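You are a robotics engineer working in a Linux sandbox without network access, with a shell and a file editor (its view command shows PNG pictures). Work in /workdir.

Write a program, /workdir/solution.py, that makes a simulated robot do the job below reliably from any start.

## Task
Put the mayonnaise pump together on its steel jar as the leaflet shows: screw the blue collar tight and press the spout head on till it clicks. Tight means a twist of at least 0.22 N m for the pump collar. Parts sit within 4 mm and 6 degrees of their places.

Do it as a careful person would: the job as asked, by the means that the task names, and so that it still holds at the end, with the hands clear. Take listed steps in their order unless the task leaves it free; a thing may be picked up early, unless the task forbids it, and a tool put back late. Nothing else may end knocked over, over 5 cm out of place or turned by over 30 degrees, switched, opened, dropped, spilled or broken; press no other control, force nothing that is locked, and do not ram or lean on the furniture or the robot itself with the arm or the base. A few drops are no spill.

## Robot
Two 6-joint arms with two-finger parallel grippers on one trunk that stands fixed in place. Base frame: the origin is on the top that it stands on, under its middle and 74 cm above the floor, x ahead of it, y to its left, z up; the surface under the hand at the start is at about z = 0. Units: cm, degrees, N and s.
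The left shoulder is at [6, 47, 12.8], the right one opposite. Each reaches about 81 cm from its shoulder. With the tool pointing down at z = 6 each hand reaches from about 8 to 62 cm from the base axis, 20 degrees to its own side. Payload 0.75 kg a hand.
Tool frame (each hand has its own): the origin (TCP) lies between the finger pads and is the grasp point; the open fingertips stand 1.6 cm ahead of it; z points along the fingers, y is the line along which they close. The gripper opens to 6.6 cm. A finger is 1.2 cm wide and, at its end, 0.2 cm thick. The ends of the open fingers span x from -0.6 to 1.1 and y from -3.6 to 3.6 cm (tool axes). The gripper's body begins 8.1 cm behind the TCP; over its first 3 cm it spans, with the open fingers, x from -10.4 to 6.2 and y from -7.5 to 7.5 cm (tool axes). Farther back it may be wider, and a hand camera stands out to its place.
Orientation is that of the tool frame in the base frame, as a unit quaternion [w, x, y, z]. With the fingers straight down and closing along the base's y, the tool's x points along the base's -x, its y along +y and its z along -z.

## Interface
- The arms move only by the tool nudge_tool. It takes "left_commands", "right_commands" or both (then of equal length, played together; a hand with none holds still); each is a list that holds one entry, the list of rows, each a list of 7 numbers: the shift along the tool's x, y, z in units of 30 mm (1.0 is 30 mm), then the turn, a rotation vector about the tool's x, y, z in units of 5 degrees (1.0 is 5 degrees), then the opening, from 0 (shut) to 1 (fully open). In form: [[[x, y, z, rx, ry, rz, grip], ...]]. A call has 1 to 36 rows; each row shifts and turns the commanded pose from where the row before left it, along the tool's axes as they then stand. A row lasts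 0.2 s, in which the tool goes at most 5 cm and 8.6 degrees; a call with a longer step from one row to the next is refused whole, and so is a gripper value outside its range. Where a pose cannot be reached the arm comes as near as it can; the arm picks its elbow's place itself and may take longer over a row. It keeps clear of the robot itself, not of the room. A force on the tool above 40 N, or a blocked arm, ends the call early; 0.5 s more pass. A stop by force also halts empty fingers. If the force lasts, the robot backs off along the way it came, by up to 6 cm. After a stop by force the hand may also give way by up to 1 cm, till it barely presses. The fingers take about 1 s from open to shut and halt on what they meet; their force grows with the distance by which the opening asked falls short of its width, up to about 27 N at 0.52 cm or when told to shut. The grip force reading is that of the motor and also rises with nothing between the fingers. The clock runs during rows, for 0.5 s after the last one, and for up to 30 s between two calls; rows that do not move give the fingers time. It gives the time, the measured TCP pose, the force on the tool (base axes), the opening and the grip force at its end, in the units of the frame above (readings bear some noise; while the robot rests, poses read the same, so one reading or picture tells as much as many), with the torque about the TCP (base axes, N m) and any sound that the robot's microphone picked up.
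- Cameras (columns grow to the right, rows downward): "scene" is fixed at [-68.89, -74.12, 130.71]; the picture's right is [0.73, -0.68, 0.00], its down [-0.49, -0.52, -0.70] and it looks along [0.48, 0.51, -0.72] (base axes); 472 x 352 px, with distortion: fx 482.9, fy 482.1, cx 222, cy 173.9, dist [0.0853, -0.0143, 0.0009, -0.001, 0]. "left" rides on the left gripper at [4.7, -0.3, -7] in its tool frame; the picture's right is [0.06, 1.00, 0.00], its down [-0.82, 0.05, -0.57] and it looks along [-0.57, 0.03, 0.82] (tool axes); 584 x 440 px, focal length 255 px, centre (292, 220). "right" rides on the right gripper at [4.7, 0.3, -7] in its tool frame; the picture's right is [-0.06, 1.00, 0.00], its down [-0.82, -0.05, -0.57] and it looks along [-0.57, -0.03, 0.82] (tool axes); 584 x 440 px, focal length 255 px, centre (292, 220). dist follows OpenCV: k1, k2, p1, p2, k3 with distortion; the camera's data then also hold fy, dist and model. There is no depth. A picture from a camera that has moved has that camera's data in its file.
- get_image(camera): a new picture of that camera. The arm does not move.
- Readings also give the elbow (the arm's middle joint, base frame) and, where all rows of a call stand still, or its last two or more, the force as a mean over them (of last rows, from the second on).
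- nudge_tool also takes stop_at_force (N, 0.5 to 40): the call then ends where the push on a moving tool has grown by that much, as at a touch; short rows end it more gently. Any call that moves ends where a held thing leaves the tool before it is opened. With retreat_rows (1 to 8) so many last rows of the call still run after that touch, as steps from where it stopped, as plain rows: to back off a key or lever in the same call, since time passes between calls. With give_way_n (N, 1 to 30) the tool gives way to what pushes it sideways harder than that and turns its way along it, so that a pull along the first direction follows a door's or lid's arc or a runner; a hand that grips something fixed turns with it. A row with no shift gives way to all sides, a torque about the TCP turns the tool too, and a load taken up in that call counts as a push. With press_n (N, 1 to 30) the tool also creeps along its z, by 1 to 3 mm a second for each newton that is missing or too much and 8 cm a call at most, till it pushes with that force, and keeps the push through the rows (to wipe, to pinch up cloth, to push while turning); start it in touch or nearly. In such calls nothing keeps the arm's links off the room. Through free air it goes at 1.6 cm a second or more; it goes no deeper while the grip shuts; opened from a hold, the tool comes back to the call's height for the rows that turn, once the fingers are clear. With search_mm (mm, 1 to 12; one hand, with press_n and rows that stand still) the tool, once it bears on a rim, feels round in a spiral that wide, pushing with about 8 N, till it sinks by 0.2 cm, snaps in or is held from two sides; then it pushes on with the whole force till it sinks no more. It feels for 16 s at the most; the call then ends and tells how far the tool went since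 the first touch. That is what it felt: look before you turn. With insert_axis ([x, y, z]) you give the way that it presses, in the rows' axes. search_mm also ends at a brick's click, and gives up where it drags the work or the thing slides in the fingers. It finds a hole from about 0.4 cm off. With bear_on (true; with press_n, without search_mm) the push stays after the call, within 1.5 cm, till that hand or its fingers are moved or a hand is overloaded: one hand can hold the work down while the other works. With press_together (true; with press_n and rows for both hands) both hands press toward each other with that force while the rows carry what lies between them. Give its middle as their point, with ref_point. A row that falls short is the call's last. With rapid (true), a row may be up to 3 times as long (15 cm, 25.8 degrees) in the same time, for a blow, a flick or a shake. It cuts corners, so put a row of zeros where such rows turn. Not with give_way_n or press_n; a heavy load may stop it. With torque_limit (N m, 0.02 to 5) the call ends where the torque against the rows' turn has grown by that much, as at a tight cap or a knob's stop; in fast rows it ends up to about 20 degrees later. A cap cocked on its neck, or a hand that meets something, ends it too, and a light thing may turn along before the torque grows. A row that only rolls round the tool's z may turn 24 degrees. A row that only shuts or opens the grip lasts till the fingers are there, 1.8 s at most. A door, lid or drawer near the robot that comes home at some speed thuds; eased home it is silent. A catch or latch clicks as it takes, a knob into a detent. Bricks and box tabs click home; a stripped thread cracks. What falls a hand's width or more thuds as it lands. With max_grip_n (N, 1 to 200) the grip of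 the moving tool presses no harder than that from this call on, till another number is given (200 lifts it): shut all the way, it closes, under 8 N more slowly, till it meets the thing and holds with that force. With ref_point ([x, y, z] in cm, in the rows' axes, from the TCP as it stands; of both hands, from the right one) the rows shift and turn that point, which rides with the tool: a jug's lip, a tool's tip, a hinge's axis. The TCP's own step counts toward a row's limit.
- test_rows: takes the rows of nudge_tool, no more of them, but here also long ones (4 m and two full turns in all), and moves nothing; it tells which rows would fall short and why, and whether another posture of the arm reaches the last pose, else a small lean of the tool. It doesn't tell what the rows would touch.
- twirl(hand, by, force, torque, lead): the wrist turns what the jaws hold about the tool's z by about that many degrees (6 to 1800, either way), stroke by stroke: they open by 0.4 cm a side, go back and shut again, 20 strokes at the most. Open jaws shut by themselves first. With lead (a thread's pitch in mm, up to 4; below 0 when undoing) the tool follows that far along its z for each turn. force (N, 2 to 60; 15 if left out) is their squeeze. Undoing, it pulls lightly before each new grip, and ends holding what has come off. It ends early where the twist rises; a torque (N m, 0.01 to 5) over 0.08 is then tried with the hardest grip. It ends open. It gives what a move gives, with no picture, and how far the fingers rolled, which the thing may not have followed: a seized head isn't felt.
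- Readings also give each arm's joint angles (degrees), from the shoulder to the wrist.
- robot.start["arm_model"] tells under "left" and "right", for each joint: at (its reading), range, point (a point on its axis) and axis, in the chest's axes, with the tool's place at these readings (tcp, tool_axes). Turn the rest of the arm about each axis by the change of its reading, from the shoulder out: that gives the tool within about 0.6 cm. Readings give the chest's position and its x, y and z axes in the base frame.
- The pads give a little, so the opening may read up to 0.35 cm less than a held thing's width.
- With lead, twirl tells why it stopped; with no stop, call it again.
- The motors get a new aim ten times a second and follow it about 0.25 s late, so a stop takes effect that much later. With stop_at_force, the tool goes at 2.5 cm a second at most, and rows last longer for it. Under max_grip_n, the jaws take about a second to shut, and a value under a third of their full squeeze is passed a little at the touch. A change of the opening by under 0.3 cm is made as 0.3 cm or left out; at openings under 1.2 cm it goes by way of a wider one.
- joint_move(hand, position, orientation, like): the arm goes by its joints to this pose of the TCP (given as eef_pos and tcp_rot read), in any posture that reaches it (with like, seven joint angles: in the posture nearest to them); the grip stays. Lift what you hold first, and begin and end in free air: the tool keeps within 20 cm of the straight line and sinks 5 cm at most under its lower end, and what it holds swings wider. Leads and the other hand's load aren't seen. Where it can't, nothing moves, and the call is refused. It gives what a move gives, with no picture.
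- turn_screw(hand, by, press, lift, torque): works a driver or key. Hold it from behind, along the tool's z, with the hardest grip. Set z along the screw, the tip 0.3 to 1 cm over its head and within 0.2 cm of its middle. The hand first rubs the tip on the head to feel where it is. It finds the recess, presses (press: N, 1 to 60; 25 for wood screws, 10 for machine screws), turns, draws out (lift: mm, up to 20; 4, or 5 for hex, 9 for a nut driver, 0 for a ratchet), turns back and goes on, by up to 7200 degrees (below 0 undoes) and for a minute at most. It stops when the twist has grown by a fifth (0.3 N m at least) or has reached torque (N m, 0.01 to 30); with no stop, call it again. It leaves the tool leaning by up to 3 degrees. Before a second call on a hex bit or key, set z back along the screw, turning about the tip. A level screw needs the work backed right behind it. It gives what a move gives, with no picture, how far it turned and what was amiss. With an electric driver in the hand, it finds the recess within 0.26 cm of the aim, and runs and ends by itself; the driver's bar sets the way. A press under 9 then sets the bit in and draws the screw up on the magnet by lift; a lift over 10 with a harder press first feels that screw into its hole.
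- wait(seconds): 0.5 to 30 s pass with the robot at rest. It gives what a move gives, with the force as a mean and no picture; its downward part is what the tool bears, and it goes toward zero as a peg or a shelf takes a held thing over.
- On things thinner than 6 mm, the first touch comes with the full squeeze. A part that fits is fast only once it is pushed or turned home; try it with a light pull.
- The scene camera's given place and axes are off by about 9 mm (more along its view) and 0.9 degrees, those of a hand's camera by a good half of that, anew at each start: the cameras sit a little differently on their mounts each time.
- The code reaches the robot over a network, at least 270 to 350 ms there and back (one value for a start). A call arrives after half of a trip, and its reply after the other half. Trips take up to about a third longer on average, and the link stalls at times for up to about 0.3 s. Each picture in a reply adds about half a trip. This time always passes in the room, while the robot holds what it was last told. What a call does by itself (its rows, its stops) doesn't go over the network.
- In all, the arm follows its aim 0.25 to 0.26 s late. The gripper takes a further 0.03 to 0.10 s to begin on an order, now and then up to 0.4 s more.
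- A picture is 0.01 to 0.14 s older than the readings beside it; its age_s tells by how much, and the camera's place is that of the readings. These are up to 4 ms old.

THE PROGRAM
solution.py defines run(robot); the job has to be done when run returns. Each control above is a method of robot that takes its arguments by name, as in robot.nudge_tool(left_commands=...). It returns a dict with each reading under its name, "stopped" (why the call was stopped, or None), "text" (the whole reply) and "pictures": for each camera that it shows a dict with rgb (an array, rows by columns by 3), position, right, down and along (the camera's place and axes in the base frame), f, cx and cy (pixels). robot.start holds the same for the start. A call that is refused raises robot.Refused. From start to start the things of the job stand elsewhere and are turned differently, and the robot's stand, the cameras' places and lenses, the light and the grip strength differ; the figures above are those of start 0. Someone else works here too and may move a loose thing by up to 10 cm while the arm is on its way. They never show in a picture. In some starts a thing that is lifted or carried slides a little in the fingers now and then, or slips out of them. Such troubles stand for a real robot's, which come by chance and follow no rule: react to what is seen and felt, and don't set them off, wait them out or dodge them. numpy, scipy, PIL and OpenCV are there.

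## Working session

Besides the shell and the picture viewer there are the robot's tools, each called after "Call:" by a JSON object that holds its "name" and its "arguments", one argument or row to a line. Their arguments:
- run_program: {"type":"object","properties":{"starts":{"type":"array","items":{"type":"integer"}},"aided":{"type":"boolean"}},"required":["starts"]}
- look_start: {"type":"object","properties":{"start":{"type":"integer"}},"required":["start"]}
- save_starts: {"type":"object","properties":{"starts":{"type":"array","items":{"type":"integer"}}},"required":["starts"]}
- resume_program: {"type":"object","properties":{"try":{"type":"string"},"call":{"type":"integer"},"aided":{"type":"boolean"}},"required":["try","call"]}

Start 0 reads:
clock: 0.0
left_eef_pos: [32.18, 14.53, 24.39]
left_tcp_rot: [-0.007, 0.003, 1.0, 0.008]
left_ft_force: [-0.2, -0.6, -0.2]
left_torque: [0.07, -0.03, -0.03]
left_opening: 6.59
left_gripper_force: 0.1
left_joint angles: [51.0, 12.6, 0.0, 70.6, 0.1, 98.1, 50.7]
left_elbow: [13.82, 37.4, 40.81]
right_eef_pos: [32.72, -13.04, 24.35]
right_tcp_rot: [-0.006, -0.003, 1.0, -0.009]
right_ft_force: [-0.1, 0.2, -0.4]
right_torque: [0.01, 0.02, 0.02]
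right_opening: 6.59
right_gripper_force: 0.0
right_joint angles: [51.8, 16.0, 0.0, 65.8, 0.0, 99.5, 51.4]
right_elbow: [14.6, -35.99, 39.98]
chest position: [-0.02, -0.01, 12.79]
chest axes: [[1.0, -0.0002, 0.0], [0.0002, 1.0, 0.0], [0.0, 0.0, 1.0]]
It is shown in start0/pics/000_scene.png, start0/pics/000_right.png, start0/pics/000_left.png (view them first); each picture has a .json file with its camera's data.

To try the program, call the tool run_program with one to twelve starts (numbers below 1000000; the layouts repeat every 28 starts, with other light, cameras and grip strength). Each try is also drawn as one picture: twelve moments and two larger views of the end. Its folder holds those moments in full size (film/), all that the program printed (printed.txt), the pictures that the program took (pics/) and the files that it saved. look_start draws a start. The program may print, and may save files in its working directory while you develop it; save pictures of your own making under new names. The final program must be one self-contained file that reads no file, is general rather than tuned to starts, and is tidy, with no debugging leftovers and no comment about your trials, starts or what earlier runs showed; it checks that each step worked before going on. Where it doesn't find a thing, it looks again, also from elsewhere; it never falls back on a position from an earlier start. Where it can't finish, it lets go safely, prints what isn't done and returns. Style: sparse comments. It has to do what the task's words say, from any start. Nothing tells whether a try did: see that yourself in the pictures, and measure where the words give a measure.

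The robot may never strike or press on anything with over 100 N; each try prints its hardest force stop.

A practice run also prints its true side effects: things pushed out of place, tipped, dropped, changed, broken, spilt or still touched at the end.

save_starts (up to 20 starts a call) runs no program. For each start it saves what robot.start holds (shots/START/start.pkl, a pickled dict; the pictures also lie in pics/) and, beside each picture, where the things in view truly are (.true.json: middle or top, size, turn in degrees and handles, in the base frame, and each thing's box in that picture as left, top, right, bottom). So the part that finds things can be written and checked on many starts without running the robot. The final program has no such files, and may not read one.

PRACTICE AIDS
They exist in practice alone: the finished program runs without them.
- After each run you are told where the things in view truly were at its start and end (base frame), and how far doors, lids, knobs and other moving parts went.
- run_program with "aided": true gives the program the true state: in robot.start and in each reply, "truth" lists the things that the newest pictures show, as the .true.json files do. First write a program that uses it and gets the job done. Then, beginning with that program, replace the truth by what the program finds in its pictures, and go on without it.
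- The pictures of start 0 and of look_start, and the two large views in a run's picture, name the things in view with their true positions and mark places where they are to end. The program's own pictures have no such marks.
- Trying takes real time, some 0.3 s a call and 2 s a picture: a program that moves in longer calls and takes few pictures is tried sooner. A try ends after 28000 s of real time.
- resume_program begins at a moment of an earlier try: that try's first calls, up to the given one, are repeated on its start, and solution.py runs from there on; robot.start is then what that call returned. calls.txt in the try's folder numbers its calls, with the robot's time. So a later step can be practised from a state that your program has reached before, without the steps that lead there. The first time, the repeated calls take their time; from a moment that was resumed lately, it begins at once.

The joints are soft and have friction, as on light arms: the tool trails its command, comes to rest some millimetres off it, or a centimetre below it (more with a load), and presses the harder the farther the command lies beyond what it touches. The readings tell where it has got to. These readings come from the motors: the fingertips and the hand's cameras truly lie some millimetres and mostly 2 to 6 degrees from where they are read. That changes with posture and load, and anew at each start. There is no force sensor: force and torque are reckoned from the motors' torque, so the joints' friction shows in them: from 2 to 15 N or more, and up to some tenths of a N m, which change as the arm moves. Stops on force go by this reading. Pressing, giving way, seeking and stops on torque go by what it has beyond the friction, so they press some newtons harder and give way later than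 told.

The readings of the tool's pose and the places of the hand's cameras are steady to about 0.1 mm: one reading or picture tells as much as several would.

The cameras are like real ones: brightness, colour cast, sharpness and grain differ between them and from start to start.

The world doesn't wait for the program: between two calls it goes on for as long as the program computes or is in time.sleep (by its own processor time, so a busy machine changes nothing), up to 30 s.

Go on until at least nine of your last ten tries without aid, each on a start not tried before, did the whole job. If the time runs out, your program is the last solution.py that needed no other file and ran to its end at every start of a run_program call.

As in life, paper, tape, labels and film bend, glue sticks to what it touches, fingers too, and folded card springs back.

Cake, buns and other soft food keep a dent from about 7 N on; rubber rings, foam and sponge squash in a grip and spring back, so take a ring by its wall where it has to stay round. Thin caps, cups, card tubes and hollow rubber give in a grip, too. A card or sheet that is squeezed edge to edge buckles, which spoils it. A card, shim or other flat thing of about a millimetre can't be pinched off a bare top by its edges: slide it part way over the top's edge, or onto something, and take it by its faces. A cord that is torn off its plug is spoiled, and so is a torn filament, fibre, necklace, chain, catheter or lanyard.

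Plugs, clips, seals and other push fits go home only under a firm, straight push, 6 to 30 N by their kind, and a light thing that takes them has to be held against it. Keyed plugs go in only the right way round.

```bash
cd /workdir; ls -laR . | head -50; cat start0/pics/*.json; nproc; python3 -V; pip list 2>/dev/null | head -50
```

```text
.:
total 16
drwxr-xr-x  4 agent agent 4096 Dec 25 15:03 .
drwxr-xr-x 22 root  root  4096 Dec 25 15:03 ..
drwxr-xr-x  2 agent agent 4096 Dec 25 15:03 pics
drwxr-xr-x  3 agent agent 4096 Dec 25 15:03 start0

./pics:
total 8
drwxr-xr-x 2 agent agent 4096 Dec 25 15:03 .
drwxr-xr-x 4 agent agent 4096 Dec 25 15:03 ..

./start0:
total 12
drwxr-xr-x 3 agent agent 4096 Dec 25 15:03 .
drwxr-xr-x 4 agent agent 4096 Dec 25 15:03 ..
drwxr-xr-x 2 agent agent 4096 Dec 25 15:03 pics

./start0/pics:
total 964
drwxr-xr-x 2 agent agent   4096 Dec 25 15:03 .
drwxr-xr-x 3 agent agent   4096 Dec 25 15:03 ..
-rw-r--r-- 1 agent agent    194 Jan  1  1970 000_left.json
-rw-r--r-- 1 agent agent 412012 Jan  1  1970 000_left.png
-rw-r--r-- 1 agent agent    196 Jan  1  1970 000_right.json
-rw-r--r-- 1 agent agent 295199 Jan  1  1970 000_right.png
-rw-r--r-- 1 agent agent    275 Jan  1  1970 000_scene.json
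-rw-r--r-- 1 agent agent 249956 Jan  1  1970 000_scene.png
{"position": [27.44, 14.0, 31.49], "right": [-0.0545, 0.9984, 0.0175], "down": [0.8252, 0.0352, 0.5638], "along": [0.5622, 0.0451, -0.8257], "f": 254.7, "cx": 292.0, "cy": 220.0, "age_s": 0.051}{"position": [28.06, -12.6, 31.49], "right": [0.0531, 0.9984, -0.0178], "down": [0.8242, -0.0337, 0.5653], "along": [0.5638, -0.0446, -0.8247], "f": 254.7, "cx": 292.0, "cy": 220.0, "age_s": 0.03}{"position": [-68.89, -74.12, 130.71], "right": [0.7292, -0.6842, 0.0], "down": [-0.4918, -0.5242, -0.6952], "along": [0.4757, 0.507, -0.7188], "f": 482.9, "cx": 222.0, "cy": 173.9, "fy": 482.1, "dist": [0.0853, -0.0143, 0.0009, -0.001, 0], "model": "radial", "age_s": 0.088}2
Python 3.13.15
```

View /workdir/start0/pics/000_scene.png

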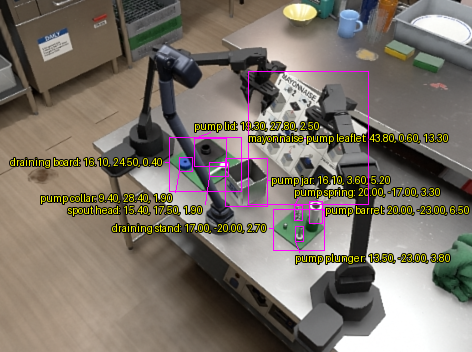

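View /workdir/start0/pics/000_right.png

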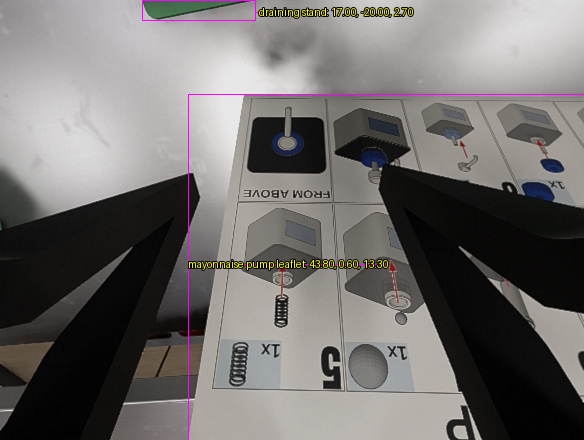

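View /workdir/start0/pics/000_left.png

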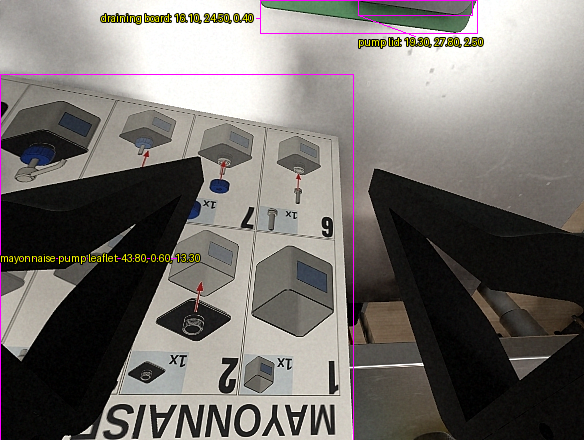

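Call:
{"name": "save_starts", "arguments": {
  "starts": [0,1,2,3,4,5,6,7,8,9,10,11,12,13,14,15,16,17,18,19]
}}

```text
shots/0: start.pkl, pics/000_scene.true.json, pics/000_right.true.json, pics/000_left.true.json
shots/1: start.pkl, pics/000_scene.true.json, pics/000_right.true.json, pics/000_left.true.json
shots/2: start.pkl, pics/000_scene.true.json, pics/000_right.true.json, pics/000_left.true.json
shots/3: start.pkl, pics/000_scene.true.json, pics/000_right.true.json, pics/000_left.true.json
shots/4: start.pkl, pics/000_scene.true.json, pics/000_right.true.json, pics/000_left.true.json
shots/5: start.pkl, pics/000_scene.true.json, pics/000_right.true.json, pics/000_left.true.json
shots/6: start.pkl, pics/000_scene.true.json, pics/000_right.true.json, pics/000_left.true.json
shots/7: start.pkl, pics/000_scene.true.json, pics/000_right.true.json, pics/000_left.true.json
shots/8: start.pkl, pics/000_scene.true.json, pics/000_right.true.json, pics/000_left.true.json
shots/9: start.pkl, pics/000_scene.true.json, pics/000_right.true.json, pics/000_left.true.json
shots/10: start.pkl, pics/000_scene.true.json, pics/000_right.true.json, pics/000_left.true.json
shots/11: start.pkl, pics/000_scene.true.json, pics/000_right.true.json, pics/000_left.true.json
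shots/12: start.pkl, pics/000_scene.true.json, pics/000_right.true.json, pics/000_left.true.json
shots/13: start.pkl, pics/000_scene.true.json, pics/000_right.true.json, pics/000_left.true.json
shots/14: start.pkl, pics/000_scene.true.json, pics/000_right.true.json, pics/000_left.true.json
shots/15: start.pkl, pics/000_scene.true.json, pics/000_right.true.json, pics/000_left.true.json
shots/16: start.pkl, pics/000_scene.true.json, pics/000_right.true.json, pics/000_left.true.json
shots/17: start.pkl, pics/000_scene.true.json, pics/000_right.true.json, pics/000_left.true.json
shots/18: start.pkl, pics/000_scene.true.json, pics/000_right.true.json, pics/000_left.true.json
shots/19: start.pkl, pics/000_scene.true.json, pics/000_right.true.json, pics/000_left.true.json
```

Call:
{"name": "save_starts", "arguments": {
  "starts": [20,21,22,23,24,25,26,27]
}}

```text
shots/20: start.pkl, pics/000_scene.true.json, pics/000_right.true.json, pics/000_left.true.json
shots/21: start.pkl, pics/000_scene.true.json, pics/000_right.true.json, pics/000_left.true.json
shots/22: start.pkl, pics/000_scene.true.json, pics/000_right.true.json, pics/000_left.true.json
shots/23: start.pkl, pics/000_scene.true.json, pics/000_right.true.json, pics/000_left.true.json
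shots/24: start.pkl, pics/000_scene.true.json, pics/000_right.true.json, pics/000_left.true.json
shots/25: start.pkl, pics/000_scene.true.json, pics/000_right.true.json, pics/000_left.true.json
shots/26: start.pkl, pics/000_scene.true.json, pics/000_right.true.json, pics/000_left.true.json
shots/27: start.pkl, pics/000_scene.true.json, pics/000_right.true.json, pics/000_left.true.json
```

```bash
cd /workdir; ls -R shots/0; cat shots/0/pics/000_scene.true.json; echo; python3 -c "
import pickle,numpy as np
d=pickle.load(open('shots/0/start.pkl','rb'))
for k,v in d.items():
    if k=='pictures':
        for c,p in v.items(): print(c,{a:(b if a!='rgb' else b.shape) for a,b in p.items()})
    else: print(k,repr(v))
"; python3 -c "import cv2,scipy,numpy;print(cv2.__version__,scipy.__version__,numpy.__version__)"; python3 -c "import matplotlib"; python3 -c "import torch";python3 -c "import sklearn"; which gcc g++; free -g
```

```text
shots/0:
pics
start.pkl

shots/0/pics:
000_left.json
000_left.png
000_left.true.json
000_right.json
000_right.png
000_right.true.json
000_scene.json
000_scene.png
000_scene.true.json
{"time_s": 0.0, "things": [{"name": "pump jar", "centre": [16.1, 3.6, 5.2], "size": [11.0, 11.0, 10.3], "yaw": -104.0, "tilt": 0, "foot_top_z": [0.0, 10.3], "box": [225, 158, 267, 206]}, {"name": "pump lid", "centre": [19.3, 27.8, 2.5], "size": [11.6, 11.6, 3.4], "yaw": -93.0, "tilt": 0, "foot_top_z": [0.8, 4.2], "box": [194, 138, 226, 166]}, {"name": "pump barrel", "centre": [20.0, -23.0, 6.5], "size": [3.8, 3.8, 11.4], "yaw": -90.0, "tilt": 0, "foot_top_z": [0.8, 12.2], "box": [309, 201, 322, 223]}, {"name": "pump spring", "centre": [20.0, -17.0, 3.3], "size": [2.2, 2.2, 5.0], "yaw": -90.0, "tilt": 0, "foot_top_z": [0.8, 5.8], "box": [294, 205, 302, 220]}, {"name":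 "pump plunger", "centre": [13.5, -23.0, 3.8], "size": [2.3, 2.2, 6.0], "yaw": -90.0, "tilt": 0, "foot_top_z": [0.8, 6.8], "box": [295, 226, 303, 241]}, {"name": "pump collar", "centre": [9.4, 28.4, 1.9], "size": [5.0, 5.0, 2.2], "yaw": -93.0, "tilt": 0, "foot_top_z": [0.8, 3.1], "box": [179, 157, 192, 171]}, {"name": "spout head", "centre": [15.4, 17.5, 1.9], "size": [3.0, 9.7, 2.1], "yaw": -93.0, "tilt": 0, "foot_top_z": [0.8, 2.9], "box": [209, 162, 228, 176]}, {"name": "mayonnaise pump leaflet", "centre": [43.8, 0.6, 13.3], "size": [42.0, 19.3, 26.5], "yaw": -99.0, "tilt": 0, "foot_top_z": [0.0, 26.5], "box": [248, 71, 368, 204]}, {"name": "draining stand", "centre": [17.0, -20.0, 2.7], "size": [12.0, 13.0, 5.3], "yaw": -90.0, "tilt": 0, "foot_top_z": [0.0, 5.3], "box": [273, 209, 324, 250]}, {"name": "draining board", "centre": [16.1, 24.5, 0.4], "size": [21.0, 20.0, 0.8], "yaw": -93.0, "tilt": 0, "foot_top_z": [0.0, 0.8], "box": [169, 137, 241, 191]}]}
stopped None
text 'clock: 0.0\nleft_eef_pos: [32.18, 14.53, 24.39]\nleft_tcp_rot: [-0.007, 0.003, 1.0, 0.008]\nleft_ft_force: [-0.2, -0.6, -0.2]\nleft_torque: [0.07, -0.03, -0.03]\nleft_opening: 6.59\nleft_gripper_force: 0.1\nleft_joint angles: [51.0, 12.6, 0.0, 70.6, 0.1, 98.1, 50.7]\nleft_elbow: [13.82, 37.4, 40.81]\nright_eef_pos: [32.72, -13.04, 24.35]\nright_tcp_rot: [-0.006, -0.003, 1.0, -0.009]\nright_ft_force: [-0.1, 0.2, -0.4]\nright_torque: [0.01, 0.02, 0.02]\nright_opening: 6.59\nright_gripper_force: 0.0\nright_joint angles: [51.8, 16.0, 0.0, 65.8, 0.0, 99.5, 51.4]\nright_elbow: [14.6, -35.99, 39.98]\nchest position: [-0.02, -0.01, 12.79]\nchest axes: [[1.0, -0.0002, 0.0], [0.0002, 1.0, 0.0], [0.0, 0.0, 1.0]]'
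clock 0.0
left_eef_pos [32.18, 14.53, 24.39]
left_tcp_rot [-0.007, 0.003, 1.0, 0.008]
left_ft_force [-0.2, -0.6, -0.2]
left_torque [0.07, -0.03, -0.03]
left_opening 6.59
left_gripper_force 0.1
left_joint angles [51.0, 12.6, 0.0, 70.6, 0.1, 98.1, 50.7]
left_elbow [13.82, 37.4, 40.81]
right_eef_pos [32.72, -13.04, 24.35]
right_tcp_rot [-0.006, -0.003, 1.0, -0.009]
right_ft_force [-0.1, 0.2, -0.4]
right_torque [0.01, 0.02, 0.02]
right_opening 6.59
right_gripper_force 0.0
right_joint angles [51.8, 16.0, 0.0, 65.8, 0.0, 99.5, 51.4]
right_elbow [14.6, -35.99, 39.98]
chest position [-0.02, -0.01, 12.79]
chest axes [[1.0, -0.0002, 0.0], [0.0002, 1.0, 0.0], [0.0, 0.0, 1.0]]
scene {'position': array([-68.89, -74.12, 130.71]), 'right': array([ 0.7292, -0.6842,  0.    ]), 'down': array([-0.4918, -0.5242, -0.6952]), 'along': array([ 0.4757,  0.507 , -0.7188]), 'f': 482.9, 'cx': 222.0, 'cy': 173.9, 'fy': 482.1, 'dist': array([ 0.0853, -0.0143,  0.0009, -0.001 ,  0.    ]), 'model': 'radial', 'age_s': 0.088, 'rgb': (352, 472, 3)}
right {'position': array([ 28.06, -12.6 ,  31.49]), 'right': array([ 0.0531,  0.9984, -0.0178]), 'down': array([ 0.8242, -0.0337,  0.5653]), 'along': array([ 0.5638, -0.0446, -0.8247]), 'f': 254.7, 'cx': 292.0, 'cy': 220.0, 'age_s': 0.03, 'rgb': (440, 584, 3)}
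left {'position': array([27.44, 14.  , 31.49]), 'right': array([-0.0545,  0.9984,  0.0175]), 'down': array([0.8252, 0.0352, 0.5638]), 'along': array([ 0.5622,  0.0451, -0.8257]), 'f': 254.7, 'cx': 292.0, 'cy': 220.0, 'age_s': 0.051, 'rgb': (440, 584, 3)}
arm_model {'left': {'at': [51.04, 12.56, 0.0, 70.63, 0.09, 98.08, 50.7], 'range': [[-175.0, 175.0], [-104.0, 70.0], [0.0, 0.0], [2.0, 178.0], [-175.0, 175.0], [-105.0, 126.0], [-175.0, 175.0]], 'point': [[6.0, 47.0, -4.8], [6.0, 47.0, 0.0], [6.0, 47.0, 0.0], [13.76, 37.41, 27.99], [26.25, 21.97, 30.36], [32.49, 14.25, 31.55], [32.33, 14.42, 21.07]], 'axis': [[0.0, 0.0, -1.0], [0.7775, 0.6288, 0.0], [0.0, 0.0, 0.0], [0.7775, 0.6288, 0.0], [-0.6244, 0.7721, -0.1185], [0.7777, 0.6287, -0.0016], [0.0152, -0.0163, 0.9998]], 'slides': [False, False, False, False, False, False, False], 'tcp': [32.19, 14.57, 11.58], 'tool_axes': [[-0.9999, 0.0052, 0.0145], [0.0055, 0.9999, 0.0162], [-0.0144, 0.0163, -0.9998]]}, 'right': {'at': [51.83, 15.96, 0.0, 65.78, -0.03, 99.53, 51.42], 'range': [[-175.0, 175.0], [-104.0, 70.0], [0.0, 0.0], [2.0, 178.0], [-175.0, 175.0], [-105.0, 126.0], [-175.0, 175.0]], 'point': [[6.0, -47.0, -4.8], [6.0, -47.0, 0.0], [6.0, -47.0, 0.0], [14.64, -36.01, 27.21], [26.87, -20.46, 30.08], [32.99, -12.68, 31.52], [32.85, -12.86, 21.05]], 'axis': [[0.0, 0.0, 1.0], [-0.7861, 0.6181, 0.0], [0.0, 0.0, 0.0], [-0.7861, 0.6181, 0.0], [0.6117, 0.778, 0.1437], [-0.7861, 0.6181, -0.0005], [-0.0134, -0.0177, -0.9998]], 'slides': [False, False, False, False, False, False, False], 'tcp': [32.73, -13.03, 11.55], 'tool_axes': [[-0.9999, -0.0061, 0.0127], [-0.0063, 0.9998, -0.0177], [-0.0126, -0.0177, -0.9998]]}}
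4.12.0 1.16.1 2.3.5
               total        used        free      shared  buff/cache   available
Mem:               3           0           3           0           0           3
Swap:              0           0           0Traceback (most recent call last):
  File "<string>", line 1, in <module>
    import matplotlib
ModuleNotFoundError: No module named 'matplotlib'
Traceback (most recent call last):
  File "<string>", line 1, in <module>
    import torch
ModuleNotFoundError: No module named 'torch'
Traceback (most recent call last):
  File "<string>", line 1, in <module>
    import sklearn
ModuleNotFoundError: No module named 'sklearn'
which: no gcc in (/usr/local/sbin:/usr/local/bin:/usr/sbin:/usr/bin:/sbin:/bin)
which: no g++ in (/usr/local/sbin:/usr/local/bin:/usr/sbin:/usr/bin:/sbin:/bin)
```

Call:
{"name": "look_start", "arguments": {
  "start": 1
}}

```text
clock: 0.0
left_eef_pos: [34.25, 8.78, 24.31]
left_tcp_rot: [-0.006, 0.003, 1.0, 0.009]
left_ft_force: [0.8, -0.4, -0.8]
left_torque: [-0.02, 0.05, 0.0]
left_opening: 6.6
left_gripper_force: 0.0
left_joint angles: [53.6, 26.9, 0.0, 48.8, 0.0, 105.6, 53.2]
left_elbow: [17.19, 31.81, 36.91]
right_eef_pos: [26.44, -11.55, 29.23]
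right_tcp_rot: [-0.005, -0.002, 1.0, -0.009]
right_ft_force: [0.9, -0.4, 0.1]
right_torque: [0.0, 0.0, -0.01]
right_opening: 6.6
right_gripper_force: 0.1
right_joint angles: [60.0, 13.0, 0.0, 60.5, 0.1, 107.6, 59.7]
right_elbow: [12.29, -36.1, 40.7]
chest position: [-0.0, 0.0, 12.8]
chest axes: [[1.0, -0.0002, 0.0], [0.0002, 1.0, 0.0], [0.0, 0.0, 1.0]]
pictures: runs/003_start1/pics/000_scene.png, runs/003_start1/pics/000_right.png, runs/003_start1/pics/000_left.png
```

```bash
cd /workdir; mkdir -p tmp; cat > lay.py <<'E'
import json,pickle,numpy as np
for s in range(28):
    d=json.load(open(f'shots/{s}/pics/000_scene.true.json'))
    st=pickle.load(open(f'shots/{s}/start.pkl','rb'))
    print(s, 'L',st['left_eef_pos'],'R',st['right_eef_pos'], 'cam',st['pictures']['scene']['position'], st['arm_model']['left']['point'][1])
    for t in d['things']: print('   ',t['name'].ljust(26),t['centre'],t['size'],t['yaw'],t['tilt'],t['foot_top_z'])
E
python3 lay.py | head -150
python3 -c "
from PIL import Image
W=Image.new('RGB',(472*4,352*4))
for s in range(16):
    W.paste(Image.open(f'shots/{s}/pics/000_scene.png'),((s%4)*472,(s//4)*352))
W.save('tmp/m.png')
"
```

```text
0 L [32.18, 14.53, 24.39] R [32.72, -13.04, 24.35] cam [-68.89 -74.12 130.71] [6.0, 47.0, 0.0]
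    pump jar                   [16.1, 3.6, 5.2] [11.0, 11.0, 10.3] -104.0 0 [0.0, 10.3]
    pump lid                   [19.3, 27.8, 2.5] [11.6, 11.6, 3.4] -93.0 0 [0.8, 4.2]
    pump barrel                [20.0, -23.0, 6.5] [3.8, 3.8, 11.4] -90.0 0 [0.8, 12.2]
    pump spring                [20.0, -17.0, 3.3] [2.2, 2.2, 5.0] -90.0 0 [0.8, 5.8]
    pump plunger               [13.5, -23.0, 3.8] [2.3, 2.2, 6.0] -90.0 0 [0.8, 6.8]
    pump collar                [9.4, 28.4, 1.9] [5.0, 5.0, 2.2] -93.0 0 [0.8, 3.1]
    spout head                 [15.4, 17.5, 1.9] [3.0, 9.7, 2.1] -93.0 0 [0.8, 2.9]
    mayonnaise pump leaflet    [43.8, 0.6, 13.3] [42.0, 19.3, 26.5] -99.0 0 [0.0, 26.5]
    draining stand             [17.0, -20.0, 2.7] [12.0, 13.0, 5.3] -90.0 0 [0.0, 5.3]
    draining board             [16.1, 24.5, 0.4] [21.0, 20.0, 0.8] -93.0 0 [0.0, 0.8]
1 L [34.25, 8.78, 24.31] R [26.44, -11.55, 29.23] cam [-29.45 -34.99  80.39] [6.0, 47.0, 0.0]
    pump jar                   [18.3, 0.7, 5.2] [11.0, 11.0, 10.3] -123.0 0 [0.0, 10.3]
    pump lid                   [19.8, 27.8, 2.5] [11.6, 11.6, 3.4] -99.0 0 [0.8, 4.2]
    pump barrel                [20.0, -23.0, 6.5] [3.8, 3.8, 11.4] -90.0 0 [0.8, 12.2]
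    valve ball                 [13.5, -17.0, 2.4] [1.6, 1.6, 1.6] -90.0 0 [1.6, 3.2]
    pump spring                [20.0, -17.0, 3.3] [2.2, 2.2, 5.0] -90.0 0 [0.8, 5.8]
    pump plunger               [13.5, -23.0, 3.8] [2.3, 2.2, 6.0] -90.0 0 [0.8, 6.8]
    pump collar                [10.0, 29.4, 1.9] [5.0, 5.0, 2.2] -99.0 0 [0.8, 3.1]
    spout head                 [14.9, 18.0, 1.9] [3.0, 9.7, 2.1] -99.0 0 [0.8, 2.9]
    mayonnaise pump leaflet    [43.9, -4.3, 13.3] [42.0, 19.3, 26.5] -99.0 0 [0.0, 26.5]
    draining stand             [17.0, -20.0, 2.7] [12.0, 13.0, 5.3] -90.0 0 [0.0, 5.3]
    draining board             [16.3, 24.8, 0.4] [21.0, 20.0, 0.8] -99.0 0 [0.0, 0.8]
2 L [34.49, 7.42, 24.27] R [30.73, -17.36, 24.4] cam [-23.9  -54.24  64.48] [6.0, 47.0, 0.0]
    pump jar                   [16.1, 2.6, 5.2] [11.0, 11.0, 10.3] -115.0 0 [0.0, 10.3]
    pump lid                   [19.6, 27.3, 2.5] [11.6, 11.6, 3.4] -91.0 0 [0.8, 4.2]
    pump barrel                [20.0, -23.0, 6.5] [3.8, 3.8, 11.4] -90.0 0 [0.8, 12.2]
    valve ball                 [13.5, -17.0, 2.4] [1.6, 1.6, 1.6] -90.0 0 [1.6, 3.2]
    pump spring                [20.0, -17.0, 3.3] [2.2, 2.2, 5.0] -90.0 0 [0.8, 5.8]
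    pump plunger               [13.5, -23.0, 3.8] [2.3, 2.2, 6.0] -90.0 0 [0.8, 6.8]
    pump collar                [9.6, 27.4, 1.9] [5.0, 5.0, 2.2] -91.0 0 [0.8, 3.1]
    spout head                 [16.1, 16.9, 1.9] [3.0, 9.7, 2.1] -91.0 0 [0.8, 2.9]
    mayonnaise pump leaflet    [41.7, 3.9, 13.3] [42.0, 19.3, 26.5] -97.0 0 [0.0, 26.5]
    draining stand             [17.0, -20.0, 2.7] [12.0, 13.0, 5.3] -90.0 0 [0.0, 5.3]
    draining board             [16.5, 23.8, 0.4] [21.0, 20.0, 0.8] -91.0 0 [0.0, 0.8]
3 L [31.23, 16.53, 24.45] R [33.46, -10.82, 24.34] cam [-12.87 -41.71  88.8 ] [6.0, 47.0, 0.0]
    pump jar                   [19.0, 6.8, 5.2] [11.0, 11.0, 10.3] -83.0 0 [0.0, 10.3]
    pump lid                   [19.3, 29.8, 2.5] [11.6, 11.6, 3.4] -87.0 0 [0.8, 4.2]
    pump barrel                [18.5, -23.2, 6.5] [3.8, 3.8, 11.4] -89.0 0 [0.8, 12.2]
    valve ball                 [11.9, -17.3, 2.4] [1.6, 1.6, 1.6] -89.0 0 [1.6, 3.2]
    pump spring                [18.4, -17.2, 3.3] [2.2, 2.2, 5.0] -89.0 0 [0.8, 5.8]
    pump plunger               [12.0, -23.3, 3.8] [2.3, 2.2, 6.0] -89.0 0 [0.8, 6.8]
    pump collar                [9.3, 29.4, 1.9] [5.0, 5.0, 2.2] -87.0 0 [0.8, 3.1]
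    spout head                 [16.4, 19.2, 1.9] [3.0, 9.7, 2.1] -87.0 0 [0.8, 2.9]
    mayonnaise pump leaflet    [46.4, -8.6, 13.3] [42.0, 19.3, 26.5] -88.0 0 [0.0, 26.5]
    draining board             [16.5, 26.2, 0.4] [21.0, 20.0, 0.8] -87.0 0 [0.0, 0.8]
    draining stand             [15.4, -20.3, 2.7] [12.0, 13.0, 5.3] -89.0 0 [0.0, 5.3]
4 L [34.1, 9.06, 24.36] R [41.24, -32.69, 24.48] cam [-17.97  54.71  83.94] [6.0, 47.0, 0.0]
    pump jar                   [17.9, -3.9, 5.2] [11.0, 11.0, 10.3] -62.0 0 [0.0, 10.3]
    pump lid                   [19.3, 28.7, 2.5] [11.6, 11.6, 3.4] -95.0 0 [0.8, 4.2]
    pump barrel                [20.0, -23.0, 6.5] [3.8, 3.8, 11.4] -90.0 0 [0.8, 12.2]
    pump spring                [20.0, -17.0, 3.3] [2.2, 2.2, 5.0] -90.0 0 [0.8, 5.8]
    pump plunger               [13.5, -23.0, 3.8] [2.3, 2.2, 6.0] -90.0 0 [0.8, 6.8]
    pump collar                [9.3, 29.5, 1.9] [5.0, 5.0, 2.2] -95.0 0 [0.8, 3.1]
    spout head                 [15.0, 18.5, 1.9] [3.0, 9.7, 2.1] -95.0 0 [0.8, 2.9]
    mayonnaise pump leaflet    [43.8, 3.6, 13.3] [42.0, 19.3, 26.5] -105.0 0 [0.0, 26.5]
    draining board             [16.0, 25.5, 0.4] [21.0, 20.0, 0.8] -95.0 0 [0.0, 0.8]
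    draining stand             [17.0, -20.0, 2.7] [12.0, 13.0, 5.3] -90.0 0 [0.0, 5.3]Traceback (most recent call last):
  File "/workdir/lay.py", line 6, in <module>
    for t in d['things']: print('   ',t['name'].ljust(26),t['centre'],t['size'],t['yaw'],t['tilt'],t['foot_top_z'])
                                                                      ~^^^^^^^^
KeyError: 'size'
```

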